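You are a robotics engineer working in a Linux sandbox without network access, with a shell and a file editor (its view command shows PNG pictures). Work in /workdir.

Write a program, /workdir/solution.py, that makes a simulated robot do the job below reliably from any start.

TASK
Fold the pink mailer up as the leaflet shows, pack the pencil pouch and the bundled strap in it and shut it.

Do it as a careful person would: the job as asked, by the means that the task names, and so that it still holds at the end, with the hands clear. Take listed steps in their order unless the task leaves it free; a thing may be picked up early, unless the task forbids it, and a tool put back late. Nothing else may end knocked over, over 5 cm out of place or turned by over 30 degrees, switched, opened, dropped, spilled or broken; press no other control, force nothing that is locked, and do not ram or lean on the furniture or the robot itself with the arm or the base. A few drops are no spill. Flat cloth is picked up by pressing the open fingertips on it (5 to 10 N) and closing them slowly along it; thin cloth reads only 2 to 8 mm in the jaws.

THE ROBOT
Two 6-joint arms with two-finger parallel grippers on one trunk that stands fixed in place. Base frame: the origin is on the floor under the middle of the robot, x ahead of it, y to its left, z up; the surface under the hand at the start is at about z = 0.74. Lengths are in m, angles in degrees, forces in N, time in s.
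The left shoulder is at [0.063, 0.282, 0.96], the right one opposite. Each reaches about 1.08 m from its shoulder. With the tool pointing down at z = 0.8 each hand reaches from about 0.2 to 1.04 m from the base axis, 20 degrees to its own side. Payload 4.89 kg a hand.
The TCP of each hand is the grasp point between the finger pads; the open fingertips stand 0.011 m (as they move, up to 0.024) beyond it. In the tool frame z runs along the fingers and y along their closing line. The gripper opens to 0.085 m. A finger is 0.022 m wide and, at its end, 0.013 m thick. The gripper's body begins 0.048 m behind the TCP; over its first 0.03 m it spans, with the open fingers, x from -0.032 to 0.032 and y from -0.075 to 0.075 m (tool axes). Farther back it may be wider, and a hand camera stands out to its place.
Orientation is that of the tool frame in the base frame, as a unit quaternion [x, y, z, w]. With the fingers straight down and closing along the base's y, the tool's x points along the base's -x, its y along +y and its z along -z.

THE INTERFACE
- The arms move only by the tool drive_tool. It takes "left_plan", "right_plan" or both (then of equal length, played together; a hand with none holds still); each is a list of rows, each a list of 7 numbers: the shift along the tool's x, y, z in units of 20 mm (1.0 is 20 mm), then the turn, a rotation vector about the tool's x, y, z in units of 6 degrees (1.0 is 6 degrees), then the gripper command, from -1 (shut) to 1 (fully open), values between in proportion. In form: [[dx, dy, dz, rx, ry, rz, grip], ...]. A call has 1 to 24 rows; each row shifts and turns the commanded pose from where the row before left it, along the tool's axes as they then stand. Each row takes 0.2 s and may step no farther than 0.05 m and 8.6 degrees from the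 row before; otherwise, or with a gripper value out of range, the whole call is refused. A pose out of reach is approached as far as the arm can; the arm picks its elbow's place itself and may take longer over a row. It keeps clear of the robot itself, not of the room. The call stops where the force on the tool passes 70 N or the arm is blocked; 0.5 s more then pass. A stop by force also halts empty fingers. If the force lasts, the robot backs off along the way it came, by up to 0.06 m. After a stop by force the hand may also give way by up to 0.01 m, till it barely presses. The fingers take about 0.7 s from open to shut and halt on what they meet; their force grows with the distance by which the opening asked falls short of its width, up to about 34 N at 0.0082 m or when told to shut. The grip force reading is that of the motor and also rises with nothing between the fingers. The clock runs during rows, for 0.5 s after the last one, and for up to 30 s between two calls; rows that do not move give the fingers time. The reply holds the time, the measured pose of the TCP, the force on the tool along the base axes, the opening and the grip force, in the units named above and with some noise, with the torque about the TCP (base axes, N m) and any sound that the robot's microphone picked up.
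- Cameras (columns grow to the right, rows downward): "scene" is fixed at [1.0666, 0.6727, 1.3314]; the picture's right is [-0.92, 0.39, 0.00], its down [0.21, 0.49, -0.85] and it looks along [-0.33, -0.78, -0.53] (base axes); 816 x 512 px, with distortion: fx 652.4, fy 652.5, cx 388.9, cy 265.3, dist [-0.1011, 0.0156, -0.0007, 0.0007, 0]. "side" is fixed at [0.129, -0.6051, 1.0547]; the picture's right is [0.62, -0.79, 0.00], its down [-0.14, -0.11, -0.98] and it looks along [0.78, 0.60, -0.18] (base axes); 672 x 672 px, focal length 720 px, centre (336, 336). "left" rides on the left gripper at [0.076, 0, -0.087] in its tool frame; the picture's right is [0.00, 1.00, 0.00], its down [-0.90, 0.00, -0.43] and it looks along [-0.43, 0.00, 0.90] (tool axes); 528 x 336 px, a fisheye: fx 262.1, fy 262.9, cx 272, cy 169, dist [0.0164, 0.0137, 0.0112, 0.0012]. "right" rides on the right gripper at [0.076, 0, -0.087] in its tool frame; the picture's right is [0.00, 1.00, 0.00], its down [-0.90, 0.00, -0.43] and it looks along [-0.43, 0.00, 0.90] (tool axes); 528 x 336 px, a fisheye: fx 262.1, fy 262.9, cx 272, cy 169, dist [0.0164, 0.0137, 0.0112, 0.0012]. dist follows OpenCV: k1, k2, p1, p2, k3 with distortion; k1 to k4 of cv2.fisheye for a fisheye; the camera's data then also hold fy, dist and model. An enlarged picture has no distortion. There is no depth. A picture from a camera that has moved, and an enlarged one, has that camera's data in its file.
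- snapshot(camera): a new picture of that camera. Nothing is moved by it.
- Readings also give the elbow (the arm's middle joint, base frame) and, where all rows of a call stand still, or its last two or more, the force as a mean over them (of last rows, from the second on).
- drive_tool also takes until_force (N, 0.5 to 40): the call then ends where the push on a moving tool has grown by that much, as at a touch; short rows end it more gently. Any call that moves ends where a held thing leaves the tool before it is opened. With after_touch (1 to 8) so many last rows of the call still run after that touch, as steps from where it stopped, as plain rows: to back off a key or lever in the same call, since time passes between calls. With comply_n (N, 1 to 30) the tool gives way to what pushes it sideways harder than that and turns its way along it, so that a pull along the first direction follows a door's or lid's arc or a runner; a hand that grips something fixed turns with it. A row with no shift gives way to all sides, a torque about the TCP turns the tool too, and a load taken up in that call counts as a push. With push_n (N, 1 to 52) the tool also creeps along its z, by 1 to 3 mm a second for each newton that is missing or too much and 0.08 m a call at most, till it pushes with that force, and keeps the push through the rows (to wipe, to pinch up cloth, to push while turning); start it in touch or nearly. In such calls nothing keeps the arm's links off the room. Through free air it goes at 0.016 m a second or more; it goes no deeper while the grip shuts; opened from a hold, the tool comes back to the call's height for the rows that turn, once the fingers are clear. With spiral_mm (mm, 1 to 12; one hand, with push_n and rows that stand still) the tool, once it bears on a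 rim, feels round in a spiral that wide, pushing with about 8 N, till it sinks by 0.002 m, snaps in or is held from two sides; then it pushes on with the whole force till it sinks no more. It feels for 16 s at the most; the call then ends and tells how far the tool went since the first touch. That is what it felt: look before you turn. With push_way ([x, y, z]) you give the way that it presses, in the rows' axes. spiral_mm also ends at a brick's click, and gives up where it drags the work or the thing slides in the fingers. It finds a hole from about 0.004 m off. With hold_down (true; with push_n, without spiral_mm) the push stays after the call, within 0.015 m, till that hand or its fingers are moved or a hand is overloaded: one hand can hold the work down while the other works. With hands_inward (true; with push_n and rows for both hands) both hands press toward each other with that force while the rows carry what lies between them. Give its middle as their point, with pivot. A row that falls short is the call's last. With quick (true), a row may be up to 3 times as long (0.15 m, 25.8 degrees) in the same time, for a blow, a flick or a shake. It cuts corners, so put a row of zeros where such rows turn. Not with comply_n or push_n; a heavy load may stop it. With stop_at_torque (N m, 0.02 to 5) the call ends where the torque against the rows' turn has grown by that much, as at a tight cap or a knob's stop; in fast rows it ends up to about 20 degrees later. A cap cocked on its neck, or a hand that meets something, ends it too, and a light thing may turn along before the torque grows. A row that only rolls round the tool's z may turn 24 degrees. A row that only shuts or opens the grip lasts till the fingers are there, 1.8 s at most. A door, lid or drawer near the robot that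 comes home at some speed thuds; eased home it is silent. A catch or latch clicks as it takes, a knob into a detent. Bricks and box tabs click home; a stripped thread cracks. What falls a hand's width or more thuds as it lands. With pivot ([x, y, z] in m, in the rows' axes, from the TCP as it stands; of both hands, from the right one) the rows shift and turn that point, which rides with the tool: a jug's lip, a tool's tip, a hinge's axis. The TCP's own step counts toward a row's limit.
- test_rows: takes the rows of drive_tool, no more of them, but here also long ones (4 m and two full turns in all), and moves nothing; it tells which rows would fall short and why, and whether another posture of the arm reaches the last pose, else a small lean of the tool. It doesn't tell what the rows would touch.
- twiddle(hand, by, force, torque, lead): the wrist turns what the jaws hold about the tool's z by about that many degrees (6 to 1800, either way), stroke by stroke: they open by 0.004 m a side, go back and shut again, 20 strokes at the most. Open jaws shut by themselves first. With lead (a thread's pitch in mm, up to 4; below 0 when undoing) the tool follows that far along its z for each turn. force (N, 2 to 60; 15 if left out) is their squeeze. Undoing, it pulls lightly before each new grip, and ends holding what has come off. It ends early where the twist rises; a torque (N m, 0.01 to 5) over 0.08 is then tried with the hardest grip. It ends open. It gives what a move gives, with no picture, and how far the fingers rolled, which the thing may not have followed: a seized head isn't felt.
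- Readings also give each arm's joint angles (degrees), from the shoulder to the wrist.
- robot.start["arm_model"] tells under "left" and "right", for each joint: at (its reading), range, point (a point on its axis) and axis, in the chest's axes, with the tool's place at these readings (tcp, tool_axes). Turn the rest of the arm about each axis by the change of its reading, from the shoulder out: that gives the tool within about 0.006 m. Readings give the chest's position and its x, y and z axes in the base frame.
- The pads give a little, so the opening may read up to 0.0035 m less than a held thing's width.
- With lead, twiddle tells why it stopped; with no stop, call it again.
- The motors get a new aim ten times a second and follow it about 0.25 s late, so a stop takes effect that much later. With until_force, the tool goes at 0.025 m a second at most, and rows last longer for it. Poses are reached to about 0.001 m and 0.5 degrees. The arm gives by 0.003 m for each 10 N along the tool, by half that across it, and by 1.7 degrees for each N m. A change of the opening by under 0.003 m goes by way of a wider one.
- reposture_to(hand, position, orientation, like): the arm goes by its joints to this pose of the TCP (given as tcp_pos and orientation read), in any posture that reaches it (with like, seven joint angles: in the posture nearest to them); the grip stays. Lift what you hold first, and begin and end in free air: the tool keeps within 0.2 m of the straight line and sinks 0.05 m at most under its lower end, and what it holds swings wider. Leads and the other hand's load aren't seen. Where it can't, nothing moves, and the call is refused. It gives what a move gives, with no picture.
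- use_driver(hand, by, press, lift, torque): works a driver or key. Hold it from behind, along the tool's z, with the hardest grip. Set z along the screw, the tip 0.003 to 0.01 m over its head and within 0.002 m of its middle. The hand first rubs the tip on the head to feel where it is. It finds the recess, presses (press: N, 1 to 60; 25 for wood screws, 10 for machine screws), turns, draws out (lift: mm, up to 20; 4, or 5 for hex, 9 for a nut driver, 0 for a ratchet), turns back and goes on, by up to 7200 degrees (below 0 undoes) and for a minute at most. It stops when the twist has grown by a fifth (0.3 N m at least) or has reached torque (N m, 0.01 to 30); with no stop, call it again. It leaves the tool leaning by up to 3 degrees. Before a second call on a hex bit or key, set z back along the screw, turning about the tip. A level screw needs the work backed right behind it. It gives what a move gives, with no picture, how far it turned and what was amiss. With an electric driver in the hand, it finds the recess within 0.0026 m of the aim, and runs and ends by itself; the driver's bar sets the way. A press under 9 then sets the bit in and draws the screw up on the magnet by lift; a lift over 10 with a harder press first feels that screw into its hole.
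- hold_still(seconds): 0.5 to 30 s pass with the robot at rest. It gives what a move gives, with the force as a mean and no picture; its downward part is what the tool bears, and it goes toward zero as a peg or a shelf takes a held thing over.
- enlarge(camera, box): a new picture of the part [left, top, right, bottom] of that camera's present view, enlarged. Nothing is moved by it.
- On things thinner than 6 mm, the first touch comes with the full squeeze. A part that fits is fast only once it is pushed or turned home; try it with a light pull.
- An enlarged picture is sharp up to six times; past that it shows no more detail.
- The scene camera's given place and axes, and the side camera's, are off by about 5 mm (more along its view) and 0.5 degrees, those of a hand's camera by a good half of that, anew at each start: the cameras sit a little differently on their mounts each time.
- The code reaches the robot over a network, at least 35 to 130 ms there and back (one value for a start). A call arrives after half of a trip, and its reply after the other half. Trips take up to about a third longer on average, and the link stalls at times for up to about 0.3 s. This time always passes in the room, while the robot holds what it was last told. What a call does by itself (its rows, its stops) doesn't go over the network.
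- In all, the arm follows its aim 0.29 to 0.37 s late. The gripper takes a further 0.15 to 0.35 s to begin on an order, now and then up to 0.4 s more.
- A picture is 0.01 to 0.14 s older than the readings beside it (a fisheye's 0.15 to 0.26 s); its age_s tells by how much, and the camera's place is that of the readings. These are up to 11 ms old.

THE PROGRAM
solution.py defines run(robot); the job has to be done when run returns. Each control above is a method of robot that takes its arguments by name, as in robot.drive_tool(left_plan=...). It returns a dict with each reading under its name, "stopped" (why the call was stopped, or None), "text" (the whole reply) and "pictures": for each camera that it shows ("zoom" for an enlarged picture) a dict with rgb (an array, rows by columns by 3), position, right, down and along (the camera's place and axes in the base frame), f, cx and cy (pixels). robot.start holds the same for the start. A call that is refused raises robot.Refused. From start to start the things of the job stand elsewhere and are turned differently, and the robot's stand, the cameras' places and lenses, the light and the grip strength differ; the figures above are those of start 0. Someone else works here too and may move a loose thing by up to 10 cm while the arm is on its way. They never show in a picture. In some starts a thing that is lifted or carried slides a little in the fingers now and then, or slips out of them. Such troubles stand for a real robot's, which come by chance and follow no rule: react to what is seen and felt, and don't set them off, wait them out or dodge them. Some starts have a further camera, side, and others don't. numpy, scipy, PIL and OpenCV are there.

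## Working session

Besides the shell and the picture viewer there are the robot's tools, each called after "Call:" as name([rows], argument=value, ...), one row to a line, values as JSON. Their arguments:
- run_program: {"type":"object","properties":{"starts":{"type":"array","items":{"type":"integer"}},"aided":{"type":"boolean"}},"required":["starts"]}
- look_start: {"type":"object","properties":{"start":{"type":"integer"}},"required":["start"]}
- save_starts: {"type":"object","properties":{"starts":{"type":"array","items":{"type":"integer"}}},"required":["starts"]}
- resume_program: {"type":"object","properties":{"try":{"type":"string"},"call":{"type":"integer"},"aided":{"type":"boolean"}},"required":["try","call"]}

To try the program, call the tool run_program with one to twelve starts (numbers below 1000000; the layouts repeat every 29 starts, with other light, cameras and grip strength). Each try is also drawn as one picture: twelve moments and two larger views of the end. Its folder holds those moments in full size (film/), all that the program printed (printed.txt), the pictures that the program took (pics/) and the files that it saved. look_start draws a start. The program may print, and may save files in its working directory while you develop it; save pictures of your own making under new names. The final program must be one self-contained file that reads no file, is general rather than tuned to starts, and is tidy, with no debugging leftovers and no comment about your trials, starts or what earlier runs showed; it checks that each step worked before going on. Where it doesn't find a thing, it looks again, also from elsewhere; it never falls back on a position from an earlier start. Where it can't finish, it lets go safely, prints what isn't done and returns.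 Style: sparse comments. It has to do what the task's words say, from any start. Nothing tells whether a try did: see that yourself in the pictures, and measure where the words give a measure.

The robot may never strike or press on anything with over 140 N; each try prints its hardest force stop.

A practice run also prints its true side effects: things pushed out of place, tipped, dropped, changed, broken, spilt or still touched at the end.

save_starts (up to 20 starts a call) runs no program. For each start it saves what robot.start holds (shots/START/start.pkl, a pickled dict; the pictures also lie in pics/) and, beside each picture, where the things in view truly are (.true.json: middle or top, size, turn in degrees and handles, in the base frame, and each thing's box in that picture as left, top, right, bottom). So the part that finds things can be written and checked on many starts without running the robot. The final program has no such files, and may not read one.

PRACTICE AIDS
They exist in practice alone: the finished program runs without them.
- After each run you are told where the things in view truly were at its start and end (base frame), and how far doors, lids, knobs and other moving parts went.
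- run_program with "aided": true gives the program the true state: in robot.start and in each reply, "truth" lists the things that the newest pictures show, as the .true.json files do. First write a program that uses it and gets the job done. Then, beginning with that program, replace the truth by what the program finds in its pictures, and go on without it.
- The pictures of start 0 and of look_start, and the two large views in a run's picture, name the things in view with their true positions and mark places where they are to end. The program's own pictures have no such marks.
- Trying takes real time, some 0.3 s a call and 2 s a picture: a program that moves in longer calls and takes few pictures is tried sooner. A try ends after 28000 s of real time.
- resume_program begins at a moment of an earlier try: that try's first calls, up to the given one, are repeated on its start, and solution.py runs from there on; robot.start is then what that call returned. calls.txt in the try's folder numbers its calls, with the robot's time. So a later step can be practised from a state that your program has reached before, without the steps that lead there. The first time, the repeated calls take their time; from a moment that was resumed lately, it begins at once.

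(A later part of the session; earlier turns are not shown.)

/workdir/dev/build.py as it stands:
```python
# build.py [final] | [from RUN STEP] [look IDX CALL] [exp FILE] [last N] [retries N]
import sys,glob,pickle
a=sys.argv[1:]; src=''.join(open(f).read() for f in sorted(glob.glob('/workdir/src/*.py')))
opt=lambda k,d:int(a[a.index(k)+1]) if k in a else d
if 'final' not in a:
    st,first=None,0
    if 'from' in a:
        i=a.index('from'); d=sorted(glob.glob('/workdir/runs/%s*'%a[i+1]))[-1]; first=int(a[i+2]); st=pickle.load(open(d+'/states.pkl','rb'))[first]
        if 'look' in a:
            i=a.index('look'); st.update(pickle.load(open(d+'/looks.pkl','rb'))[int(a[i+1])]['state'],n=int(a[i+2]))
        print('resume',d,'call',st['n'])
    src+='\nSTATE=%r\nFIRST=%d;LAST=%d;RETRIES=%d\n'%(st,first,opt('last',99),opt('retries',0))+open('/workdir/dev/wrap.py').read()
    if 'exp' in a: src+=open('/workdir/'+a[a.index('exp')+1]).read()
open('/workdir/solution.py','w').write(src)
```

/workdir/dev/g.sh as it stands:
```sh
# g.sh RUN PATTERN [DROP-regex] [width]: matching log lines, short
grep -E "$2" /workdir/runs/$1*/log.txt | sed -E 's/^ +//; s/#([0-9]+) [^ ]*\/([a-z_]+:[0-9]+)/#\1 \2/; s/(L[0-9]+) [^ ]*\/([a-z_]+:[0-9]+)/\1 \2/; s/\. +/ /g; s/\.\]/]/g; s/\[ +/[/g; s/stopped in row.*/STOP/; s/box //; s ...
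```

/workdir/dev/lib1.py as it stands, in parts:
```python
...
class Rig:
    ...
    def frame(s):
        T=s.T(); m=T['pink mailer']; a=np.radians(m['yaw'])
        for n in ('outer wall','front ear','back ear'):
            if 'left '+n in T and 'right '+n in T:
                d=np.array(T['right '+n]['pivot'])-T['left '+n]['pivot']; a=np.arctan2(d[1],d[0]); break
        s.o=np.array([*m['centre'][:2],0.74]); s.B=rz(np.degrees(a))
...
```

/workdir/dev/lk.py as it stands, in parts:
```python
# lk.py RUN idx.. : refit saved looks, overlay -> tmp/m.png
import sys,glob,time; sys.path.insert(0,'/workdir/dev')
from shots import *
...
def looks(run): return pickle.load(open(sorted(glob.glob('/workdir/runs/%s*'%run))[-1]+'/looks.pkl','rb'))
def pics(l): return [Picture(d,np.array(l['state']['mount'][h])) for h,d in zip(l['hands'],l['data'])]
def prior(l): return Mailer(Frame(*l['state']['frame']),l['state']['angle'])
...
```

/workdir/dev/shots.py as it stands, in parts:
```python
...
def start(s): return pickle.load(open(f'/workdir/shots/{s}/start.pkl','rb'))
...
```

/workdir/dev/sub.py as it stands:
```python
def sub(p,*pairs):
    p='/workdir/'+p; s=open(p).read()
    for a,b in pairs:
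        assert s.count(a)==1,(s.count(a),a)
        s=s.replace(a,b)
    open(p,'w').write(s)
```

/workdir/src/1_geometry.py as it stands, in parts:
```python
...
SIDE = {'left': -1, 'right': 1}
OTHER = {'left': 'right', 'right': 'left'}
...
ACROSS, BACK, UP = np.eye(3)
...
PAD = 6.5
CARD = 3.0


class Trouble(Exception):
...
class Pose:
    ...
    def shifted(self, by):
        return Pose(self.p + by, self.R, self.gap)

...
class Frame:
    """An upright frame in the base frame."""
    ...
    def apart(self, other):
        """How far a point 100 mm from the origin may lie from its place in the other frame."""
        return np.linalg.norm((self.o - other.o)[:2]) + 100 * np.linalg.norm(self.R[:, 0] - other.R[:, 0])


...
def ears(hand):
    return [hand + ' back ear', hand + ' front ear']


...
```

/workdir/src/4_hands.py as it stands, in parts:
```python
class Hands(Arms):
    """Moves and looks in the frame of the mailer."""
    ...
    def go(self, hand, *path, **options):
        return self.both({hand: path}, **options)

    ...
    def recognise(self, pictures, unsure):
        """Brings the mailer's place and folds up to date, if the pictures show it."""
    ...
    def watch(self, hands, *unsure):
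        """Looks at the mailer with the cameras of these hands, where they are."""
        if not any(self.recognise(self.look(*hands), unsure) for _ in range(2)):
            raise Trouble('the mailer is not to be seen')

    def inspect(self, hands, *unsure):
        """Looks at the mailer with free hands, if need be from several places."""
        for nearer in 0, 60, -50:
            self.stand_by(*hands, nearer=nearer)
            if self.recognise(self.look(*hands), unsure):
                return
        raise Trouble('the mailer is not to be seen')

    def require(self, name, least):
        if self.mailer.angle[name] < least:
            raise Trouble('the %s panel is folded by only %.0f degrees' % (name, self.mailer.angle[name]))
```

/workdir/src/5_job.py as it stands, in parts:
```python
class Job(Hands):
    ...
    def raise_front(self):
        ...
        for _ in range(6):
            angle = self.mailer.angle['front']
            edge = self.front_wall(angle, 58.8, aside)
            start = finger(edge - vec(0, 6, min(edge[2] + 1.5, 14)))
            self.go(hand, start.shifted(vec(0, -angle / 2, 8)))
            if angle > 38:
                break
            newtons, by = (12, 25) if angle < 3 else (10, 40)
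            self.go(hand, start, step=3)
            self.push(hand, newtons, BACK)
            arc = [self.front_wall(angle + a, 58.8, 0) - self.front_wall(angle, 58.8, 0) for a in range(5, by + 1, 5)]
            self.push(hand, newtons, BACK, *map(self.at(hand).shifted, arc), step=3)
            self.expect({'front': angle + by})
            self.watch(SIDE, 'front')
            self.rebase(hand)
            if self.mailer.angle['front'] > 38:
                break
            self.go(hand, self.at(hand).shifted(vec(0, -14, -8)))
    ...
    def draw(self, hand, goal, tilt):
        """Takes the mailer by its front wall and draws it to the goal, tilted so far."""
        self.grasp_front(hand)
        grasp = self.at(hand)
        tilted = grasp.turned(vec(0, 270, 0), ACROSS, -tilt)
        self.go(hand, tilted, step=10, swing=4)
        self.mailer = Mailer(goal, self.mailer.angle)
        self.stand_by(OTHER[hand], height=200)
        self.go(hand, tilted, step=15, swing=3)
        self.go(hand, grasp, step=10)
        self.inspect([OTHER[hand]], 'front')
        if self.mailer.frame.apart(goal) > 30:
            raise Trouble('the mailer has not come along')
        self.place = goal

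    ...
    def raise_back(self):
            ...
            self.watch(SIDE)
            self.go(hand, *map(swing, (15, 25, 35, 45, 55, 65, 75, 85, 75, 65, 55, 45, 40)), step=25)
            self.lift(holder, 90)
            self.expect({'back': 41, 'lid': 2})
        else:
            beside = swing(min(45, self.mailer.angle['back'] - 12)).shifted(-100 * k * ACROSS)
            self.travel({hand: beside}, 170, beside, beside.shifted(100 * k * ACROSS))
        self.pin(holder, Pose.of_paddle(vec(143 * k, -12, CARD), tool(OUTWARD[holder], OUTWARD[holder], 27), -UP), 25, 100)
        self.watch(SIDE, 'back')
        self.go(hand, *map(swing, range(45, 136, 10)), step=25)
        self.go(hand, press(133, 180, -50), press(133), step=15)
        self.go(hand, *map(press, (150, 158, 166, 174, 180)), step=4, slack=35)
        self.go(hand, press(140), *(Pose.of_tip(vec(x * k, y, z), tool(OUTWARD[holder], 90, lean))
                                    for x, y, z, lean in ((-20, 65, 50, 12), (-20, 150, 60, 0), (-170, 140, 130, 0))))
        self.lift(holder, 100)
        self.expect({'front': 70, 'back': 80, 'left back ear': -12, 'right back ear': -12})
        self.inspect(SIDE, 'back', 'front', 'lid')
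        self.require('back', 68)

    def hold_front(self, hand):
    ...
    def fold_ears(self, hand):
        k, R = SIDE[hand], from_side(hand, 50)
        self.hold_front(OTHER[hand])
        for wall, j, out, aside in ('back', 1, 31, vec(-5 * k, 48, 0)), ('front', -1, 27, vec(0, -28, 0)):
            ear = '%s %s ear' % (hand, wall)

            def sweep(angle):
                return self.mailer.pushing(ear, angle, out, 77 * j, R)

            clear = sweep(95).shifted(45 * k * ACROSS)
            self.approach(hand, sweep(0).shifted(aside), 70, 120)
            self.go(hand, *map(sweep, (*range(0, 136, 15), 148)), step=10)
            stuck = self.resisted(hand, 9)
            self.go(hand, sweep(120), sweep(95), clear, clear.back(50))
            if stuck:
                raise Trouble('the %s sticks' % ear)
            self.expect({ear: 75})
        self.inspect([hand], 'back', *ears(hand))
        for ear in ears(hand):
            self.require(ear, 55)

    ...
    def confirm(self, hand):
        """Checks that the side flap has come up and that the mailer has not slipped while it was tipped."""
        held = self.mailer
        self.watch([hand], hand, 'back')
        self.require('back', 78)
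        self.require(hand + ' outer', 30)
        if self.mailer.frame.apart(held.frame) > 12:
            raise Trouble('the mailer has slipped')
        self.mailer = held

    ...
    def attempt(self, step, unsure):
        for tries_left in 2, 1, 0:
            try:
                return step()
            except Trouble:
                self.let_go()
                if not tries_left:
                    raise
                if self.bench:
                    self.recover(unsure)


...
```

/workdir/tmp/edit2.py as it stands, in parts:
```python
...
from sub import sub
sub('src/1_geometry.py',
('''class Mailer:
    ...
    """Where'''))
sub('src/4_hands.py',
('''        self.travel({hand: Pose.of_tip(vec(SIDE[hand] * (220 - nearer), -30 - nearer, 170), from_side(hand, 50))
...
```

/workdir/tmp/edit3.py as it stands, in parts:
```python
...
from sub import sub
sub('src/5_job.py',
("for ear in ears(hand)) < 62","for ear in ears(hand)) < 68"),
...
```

```bash
cd /workdir && bash dev/g.sh 070_start19 '.' 'zz' 120 | awk '/STEP 1 /{f=1} /STEP 2/{f=0} f' | grep -v TEXT | head -40 | cut -c1-110; echo; bash dev/g.sh 070_start19 '.' 'zz' 120 | awk '/STEP 3 /{f=1} /TROUBLE #115/{f=0} f' | grep -v TEXT | cut -c1-110 | head -30
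```

```text
STEP 1 raising the front wall #8 t12
#9 raise_front:830 r [36 -136 170] w85.0 F [-0 -1 -0] -0.5 0.3 y-0.2 t0 |
#11 raise_front:831 l [-6 33 15] w0.0 F [-0 -0 -1] -0.5 0.3 y-0.2 t0 |
#12 raise_front:831 l [-5 33 9] w0.0 F [0 -0 1] -0.5 0.3 y-0.2 t0 |  STOP
#13 raise_front:831 l [-5 34 8] w0.0 F [-3 -6 23] -0.5 0.3 y-0.2 t0 |
SEE #15 L2 raise_front:832 True [0.96, 0.96] -0.4 1.0 y-0.2 t0 |
#16 raise_front:839 r [36 -77 10] w84.9 F [0 -0 -0] -0.4 1.0 y-0.5 t0 |
#17 raise_front:843 r [35 -77 2] w85.0 F [2 -2 3] -0.4 1.0 y-0.2 t0 |
#18 raise_front:844 r [35 -76 2] w85.0 F [1 -9 5] -0.4 1.0 y-0.2 t0 |
#19 raise_front:846 r [35 -40 26] w85.0 F [-0 -1 0] -0.4 1.0 y-0.2 t0 |
SEE #22 L3 raise_front:848 True [0.59, 0.68] 0.8 0.7 y0.7 t0 | f=-0(69)
#23 raise_front:855 r [35 -35 47] w30.5 F [-1 -0 -0] 2.0 1.5 y0.7 t0 | f=-0
#24 raise_front:856 r [34 -55 37] w60.6 F [-0 -1 -0] 2.0 1.5 y0.7 t0 | f=-0
#25 raise_front:857 l [-4 34 25] w0.0 F [-0 0 -2] 1.0 1.7 y0.7 t0 | f=-0
#27 raise_front:859 l [-219 -31 169] w0.0 F [-0 -0 0] 1.0 1.7 y0.7 t0 | f=-0
SEE #29 L4 raise_front:859 True [0.74, 0.95] -0.2 0.6 y-0.1 t0 |
TROUBLE #29 the front panel is folded by only 0 degrees ['raise_front:860', 'require:749'] -0.2 0.6 y-0.1 t0 |
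#34  l [-220 -29 169] w24.8 F [0 -0 -0] -0.2 0.6 y-0.1 t0 |
#35  l [-267 -28 208] w24.8 F [0 -1 -0] -0.2 0.6 y-0.1 t0 |
#36  l [-267 -29 251] w24.8 F [-0 -0 0] -0.2 0.6 y-0.1 t0 |
#37  r [33 -56 46] w85.0 F [0 -0 0] -0.2 0.6 y-0.1 t0 |
#38  r [32 -55 104] w85.0 F [0 -0 0] -0.2 0.6 y-0.1 t0 |
#39  r [34 -56 250] w85.0 F [-0 -0 0] -0.2 0.6 y-0.1 t0 |
#41 recover:1375 l [-219 -30 250] w0.0 F [0 -1 0] -0.2 0.6 y-0.1 t0 |
#42 recover:1377 l [-220 -30 168] w0.0 F [-0 0 0] -0.2 0.6 y-0.1 t0 |
SEE #45 L5 recover:1377 True [0.95, 0.95] -0.7 0.2 y-0.2 t0 |
#47 raise_front:830 r [35 -136 168] w85.0 F [0 0 0] -0.7 0.2 y-0.2 t0 |
#49 raise_front:831 l [-4 36 19] w0.0 F [1 -0 -0] -0.7 0.2 y-0.2 t0 |
#50 raise_front:831 l [-4 33 9] w0.0 F [1 1 1] -0.7 0.2 y-0.2 t0 |  STOP
#51 raise_front:831 l [-4 33 9] w0.0 F [-3 -6 23] -0.7 0.2 y-0.2 t0 |
SEE #53 L6 raise_front:832 True [0.95, 0.95] -0.4 1.2 y-0.1 t0 |
#54 raise_front:839 r [34 -76 9] w85.0 F [-1 0 -0] -0.4 1.2 y-0.1 t0 |
#55 raise_front:843 r [35 -78 2] w85.0 F [-1 -0 1] -0.4 1.2 y-0.1 t0 |
#56 raise_front:844 r [35 -71 3] w85.0 F [-1 -4 2] 0.6 1.0 y-0.4 t0 |
#57 raise_front:846 r [36 -62 25] w85.0 F [3 -8 -2] 0.0 3.2 y0.2 t1 | f=20
SEE #60 L7 raise_front:848 True [0.89, 0.89] 0.4 0.4 y0.1 t0 | f=22
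#61 raise_front:852 r [36 -74 18] w85.0 F [0 -0 -0] 0.4 0.4 y0.1 t0 | f=6
#62 raise_front:839 r [35 -80 10] w85.0 F [1 0 -0] 0.4 0.4 y0.1 t0 | f=6
#63 raise_front:843 r [35 -77 2] w85.0 F [0 -1 2] 0.4 0.4 y0.1 t0 | f=6
#64 raise_front:844 r [35 -71 3] w85.0 F [0 -2 3] 0.4 0.4 y0.1 t0 | f=6

STEP 3 raising the back wall #85 t159
#86 get_under_lid:906 r [49 -44 88] w2.8 F [1 -0 0] 8.2 5.6 y-1.3 t16 | f=89
#87 get_under_lid:909 l [-61 237 11] w0.0 F [0 1 -1] 8.2 5.6 y-1.7 t16 | f=90 lw=3
#88 get_under_lid:910 r [33 -54 34] w2.8 F [-0 1 1] 24.2 0.7 y-0.3 t2 | f=90
#89 get_under_lid:911 r [33 -54 39] w60.1 F [-0 -0 0] 26.2 4.7 y0.3 t0 | f=67
#90 get_under_lid:911 r [34 -53 98] w60.1 F [0 -1 0] 26.2 4.7 y0.3 t0 | f=67
#91 raise_back:930 r [38 -18 15] w0.2 F [0 -1 0] 26.2 4.7 y0.3 t0 | f=67 b=0 l=0
#92 raise_back:930 r [39 -20 6] w0.2 F [-0 -0 2] 26.2 4.7 y0.3 t0 | f=67 b=-0 l=0  STOP
#93 raise_back:930 r [39 -20 4] w0.2 F [2 -5 18] 26.2 4.7 y0.3 t0 | f=67 b=-0 l=0
SEE #96 L11 raise_back:931 True [0.84] -1.2 -0.5 y-0.3 t0 | f=67(70) b=-0(6) l=0(4)
#98 raise_back:932 l [-60 203 104] w0.0 F [0 1 1] -1.2 -0.5 y-0.0 t0 | f=67 b=-0 l=0
#99 raise_back:933 r [11 -27 83] w0.2 F [-0 1 -0] -1.2 -0.5 y-0.0 t0 | f=67 b=-0 l=0
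#100 raise_back:938 r [135 -12 16] w0.2 F [-1 1 -0] -1.2 -0.5 y-0.3 t0 | f=67 b=-0
#101 raise_back:938 r [133 -11 8] w0.2 F [-1 1 0] -1.2 -0.5 y-0.3 t0 | f=67 b=-0  STOP
#102 raise_back:938 r [133 -11 7] w0.2 F [0 -5 19] -1.2 -0.5 y-0.3 t0 | f=67 b=-0
SEE #105 L12 raise_back:939 True [0.54, 0.92] -1.0 -0.8 y-0.3 t0 | f=67(70)
#106 raise_back:940 l [-61 -71 141] w0.0 F [0 1 0] -1.0 0.2 y0.1 t0 | f=67
#107 raise_back:941 l [-19 27 37] w0.0 F [0 -1 -0] -1.0 0.2 y0.1 t0 | f=67
#108 raise_back:942 l [-20 10 5] w0.0 F [-2 -4 9] -1.0 0.2 y0.1 t0 | f=67
#109 raise_back:943 l [-168 142 130] w0.0 F [0 -0 -0] -1.0 0.2 y-0.3 t0 | f=67
#110 raise_back:945 r [133 -12 96] w0.2 F [0 0 0] -1.0 0.2 y0.1 t0 | f=67
#112 raise_back:947 l [-220 -30 171] w0.0 F [-1 0 -1] -1.0 0.2 y0.1 t0 |
SEE #115 L13 raise_back:947 True [0.64, 0.94] -0.9 -0.1 y-0.2 t0 |
```

```bash
cd /workdir && bash dev/g.sh 070_start18 '.' 'lfe|lbe|l' 150 | awk '/^#16[3-9]|^#17[0-2]|#17[0-4] L/' | cut -c1-150; ls runs/070_start19/*.png
```

```text
#163 clasp_ears:1011 l [-84 6 16] w2.9 F [-2 1 3] 2.4 0.2 y0.3 t0 | f=87 b=87 rfe=50 rbe=59
#164 clasp_ears:1013 r [219 -30 173] w0.3 F [-0 -0 1] 2.4 0.2 y0.3 t0 | f=87 b=87 rbe=59
#167 raise_side:1040 l [-91 8 32] w2.6 F [-0 -0 -1] -1.6 1.9 y0.2 t8 | f=86 b=87
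#168 raise_side:1041 r [163 -3 11] w0.3 F [-0 -0 0] -1.7 0.9 y0.0 t8 | f=86 b=87 rfe=50
#169 raise_side:1042 l [-90 6 16] w4.4 F [-1 -1 4] -0.7 0.9 y0.3 t4 | f=86 lo=4 rfe=50 rbe=59 ro=9 rt=21 ri=13
#170 raise_side:1043 r [149 -1 39] w0.3 F [11 1 -4] -5.7 1.1 y0.7 t9 | f=86 b=87 lo=9 rfe=51 rbe=59 ro=10 rt=21 ri=9
SEE #172 L19 confirm:1054 False [0.35, 0.47, 0.21, 0.28] -5.7 1.1 y0.7 t9 | f=86 b=87 lo=9(0) rfe=51(75) rbe=59(75) ro=10(45) rt=21(8) ri=8(6)
SEE #174 L20 confirm:1054 False [0.39, 0.45, 0.68, 0.45] -5.7 1.1 y0.7 t9 | f=86 b=87 lo=9(0) rfe=53(75) rbe=59(75) ro=10(45) rt=21(8) ri=8(6)
runs/070_start19/film.png
runs/070_start19/x_119.png
runs/070_start19/x_272.png
runs/070_start19/x_33.png
runs/070_start19/x_378.png
runs/070_start19/x_467.png
```

```bash
cd /workdir && bash dev/g.sh 070_start18 '.' 'l' 150 | awk '/STEP 4/{f=1} /STEP 5/{f=0} f' | cut -c1-125; bash dev/g.sh 070_start18 'SEE' 'l' 150 | sed -n '7,18p' | cut -c1-140
```

```text
STEP 4 folding the right ears #101 t201
#102 hold_front:954 l [-58 -56 78] w60.1 F [-0 0 1] 0.2 0.6 y-0.4 t0 | f=67 b=83 lbe=-11
#103 hold_front:954 l [-31 -57 38] w60.1 F [0 -0 -0] 0.2 0.6 y-0.2 t0 | f=67 b=83 lbe=-11
#104 hold_front:955 l [-29 -56 35] w3.3 F [0 0 2] -0.9 -0.4 y0.2 t0 | f=86 b=80 lbe=-11
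#105 hold_front:955 l [-29 -56 35] w2.7 F [4 -3 13] -0.9 -0.4 y0.2 t0 | f=87 b=80 lbe=-11
#106 hold_front:957 r [222 -31 170] w0.1 F [0 0 1] -0.9 -0.4 y0.2 t0 | f=87 b=80 lbe=-11
SEE #108 L12 hold_front:957 True [0.87, 0.87] 1.4 0.7 y-0.1 t0 | f=87 b=80 lbe=-11
#109 fold_ears:969 r [177 112 61] w0.1 F [1 0 -0] 0.4 0.8 y-0.1 t0 | f=87 b=80 lbe=-11 rbe=-11
#110 fold_ears:969 r [117 113 15] w0.1 F [0 0 0] 0.4 0.8 y-0.4 t0 | f=87 b=80 lbe=-11 rbe=-11
#111 fold_ears:970 r [67 37 19] w0.1 F [2 -1 1] -19.5 1.7 y0.2 t1 | f=86 b=76 rbe=117
#112 fold_ears:972 r [177 23 54] w0.1 F [1 0 0] -18.6 0.7 y-0.1 t0 | f=87 b=76 rbe=59
#113 fold_ears:969 r [169 -91 67] w0.1 F [1 0 1] -18.6 0.7 y-0.1 t1 | f=87 b=76 lbe=-11 rbe=59
#114 fold_ears:969 r [118 -94 21] w0.1 F [-0 -0 -0] -18.6 0.7 y-0.1 t1 | f=87 b=76 lbe=-11 rbe=59
#115 fold_ears:970 r [73 -33 16] w0.1 F [1 2 -1] -18.6 -0.3 y-0.7 t0 | f=87 b=76 rfe=102 rbe=59
#116 fold_ears:972 r [175 -23 51] w0.1 F [0 0 0] -18.6 0.7 y-0.1 t0 | f=87 b=76 lbe=-11 rfe=50 rbe=59
#117 fold_ears:976 r [220 -31 167] w0.1 F [-1 0 0] -18.6 0.7 y-0.1 t0 | f=87 b=76 lbe=-11 rfe=50 rbe=59
SEE #119 L13 fold_ears:976 True [0.86, 0.86] 1.2 1.4 y-0.1 t0 | f=87 b=76 lbe=-11 rfe=50(75) rbe=59(75)
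#120 right_ears:985 l [-11 -54 35] w60.2 F [0 -0 0] 1.3 3.4 y-0.7 t0 | f=68 b=76 lbe=-11 rfe=50 rbe=59
#121 right_ears:985 l [-40 -56 87] w60.2 F [-0 -0 -0] 1.3 3.4 y-0.6 t0 | f=68 b=76 lbe=-11 rfe=50 rbe=59
#122 right_ears:987 l [-219 -29 168] w0.0 F [1 1 -0] 1.3 3.4 y-0.7 t0 | lbe=-11 rfe=50 rbe=59
SEE #125 L14 right_ears:987 True [0.87, 0.87] -0.0 0.7 y-0.2 t0 | lbe=-11 rfe=50(75) rbe=59(75)
SEE #57 L7 raise_back:931 True [0.94] 0.7 -0.2 y-0.3 t0 | f=67(70) b=6
SEE #66 L8 raise_back:939 True [0.95, 0.95] 0.5 -0.1 y-0.5 t0 | f=67(70) b=39
SEE #83 L9 recover:1377 True [0.64, 0.94] -0.3 0.6 y-0.2 t0 |
SEE #91 L10 raise_back:939 True [0.91, 0.92] -1.1 -0.8 y-0.7 t0 | f=67 b=70
SEE #101 L11 raise_back:947 True [0.91, 0.92] 0.2 0.6 y-0.2 t0 | lbe=-11 rbe=-11
SEE #108 L12 hold_front:957 True [0.87, 0.87] 1.4 0.7 y-0.1 t0 | f=87 b=80 lbe=-11
SEE #119 L13 fold_ears:976 True [0.86, 0.86] 1.2 1.4 y-0.1 t0 | f=87 b=76 lbe=-11 rfe=50(75) rbe=59(75)
SEE #125 L14 right_ears:987 True [0.87, 0.87] -0.0 0.7 y-0.2 t0 | lbe=-11 rfe=50(75) rbe=59(75)
SEE #132 L15 hold_front:957 True [0.93, 0.92] -1.2 0.4 y0.1 t0 | f=87 b=75 rfe=50(75) rbe=59(75)
SEE #143 L16 fold_ears:976 True [0.89, 0.89] -2.4 0.5 y-0.1 t0 | f=87 b=73 lfe=80(75) lbe=78(75) rfe=50(75) rbe=59(75)
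SEE #150 L17 nudge_back:999 True [0.89, 0.9] -2.6 0.4 y-0.1 t0 | f=87 b=83 lfe=80(75) lbe=78(75) rfe=50(75) rbe=59(75)
SEE #166 L18 clasp_ears:1013 True [0.89, 0.89] 0.4 1.8 y0.2 t0 | f=87 b=87 lfe=90 lbe=90 rbe=59(75)
```

```bash
cd /workdir && cat > tmp/edit4.py <<'EOF'
import sys; sys.path.insert(0,'/workdir/dev')
from sub import sub
sub('src/4_hands.py',
('''    def require(self, name, least):''','''    def require_place(self, frame, within):
        if self.mailer.frame.apart(frame) > within:
            raise Trouble('the mailer has slipped')

    def require(self, name, least):'''))
sub('src/5_job.py',
("            self.go(hand, start, step=3)\n","            self.go(hand, start, start.shifted(5 * BACK), step=3)\n"),
('''        if self.mailer.frame.apart(goal) > 30:
            raise Trouble('the mailer has not come along')
''','''        self.require_place(goal, 30)
'''),
('''        self.watch(SIDE, 'back')
''','''        self.watch(SIDE, 'back')
        self.require('back', 20)
'''),
('''        self.hold_front(OTHER[hand])
        for wall''','''        self.hold_front(OTHER[hand])
        held = self.mailer.frame
        for wall'''),
('''        self.inspect([hand], 'back', *ears(hand))
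        for ear''','''        self.inspect([hand], 'back', *ears(hand))
        self.require_place(held, 8)
        for ear'''),
('''        if self.mailer.frame.apart(held.frame) > 12:
            raise Trouble('the mailer has slipped')
''','''        self.require_place(held.frame, 10)
'''),
("for tries_left in 2, 1, 0:","for tries_left in reversed(range(TRIES)):"),
)
sub('src/1_geometry.py',("CARD = 3.0\n","CARD = 3.0\nTRIES = 5\n"))
EOF
python tmp/edit4.py
cat > dev/frames.py <<'EOF'
# differences between consecutive frame estimates at a given place
import sys; sys.path.insert(0,'/workdir/dev')
from lk import *
for key in sys.argv[2:]:
  out=[]
  for run in sorted(glob.glob('/workdir/runs/%s*'%sys.argv[1])):
    L=pickle.load(open(run+'/looks.pkl','rb'))
    for a,b in zip(L,L[1:]):
        if key in a['where'].split('/')[-1] and key=='fold_ears': out.append(Frame(*a['state']['frame']).apart(Frame(*b['state']['frame'])))
        if key=='confirm' and key in a['where']:
            h=Hands.__new__(Hands); h.mailer=prior(a); ok=h.recognise(pics(a),a['unsure']); out.append(h.mailer.frame.apart(prior(a).frame) if ok else -1)
  print(key,np.array(out))
EOF
python dev/frames.py '0[67][0789]' fold_ears confirm
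```

```text
fold_ears [ 0.7  0.7  0.2  2.2  0.5  0.6  0.5  1.5  1.3  0.6  1.4  0.7  1.5  0.8  1.2  1.2  1.7  0.6  1.2  1.   1.4  1.3  1.3  1.   1.   1.9  1.1  0.8  0.9  0.3  0.8  0.8  0.4  1.7  3.   3.2 19.8  1.6  0.8
  0.8  0.9]
confirm [72.6  6.3  1.8  2.9  0.8  4.2  7.3 -1.  -1.   1.5  3.9  2.7  6.2  1.6  4.6  4.7  1.2 -1.  -1.   6.6  1.5  4.   3.3]
```

```bash
cd /workdir && python dev/build.py retries 12 && rm -rf tmp/src_071 && cp -r src tmp/src_071
```

```text
(no output)
```

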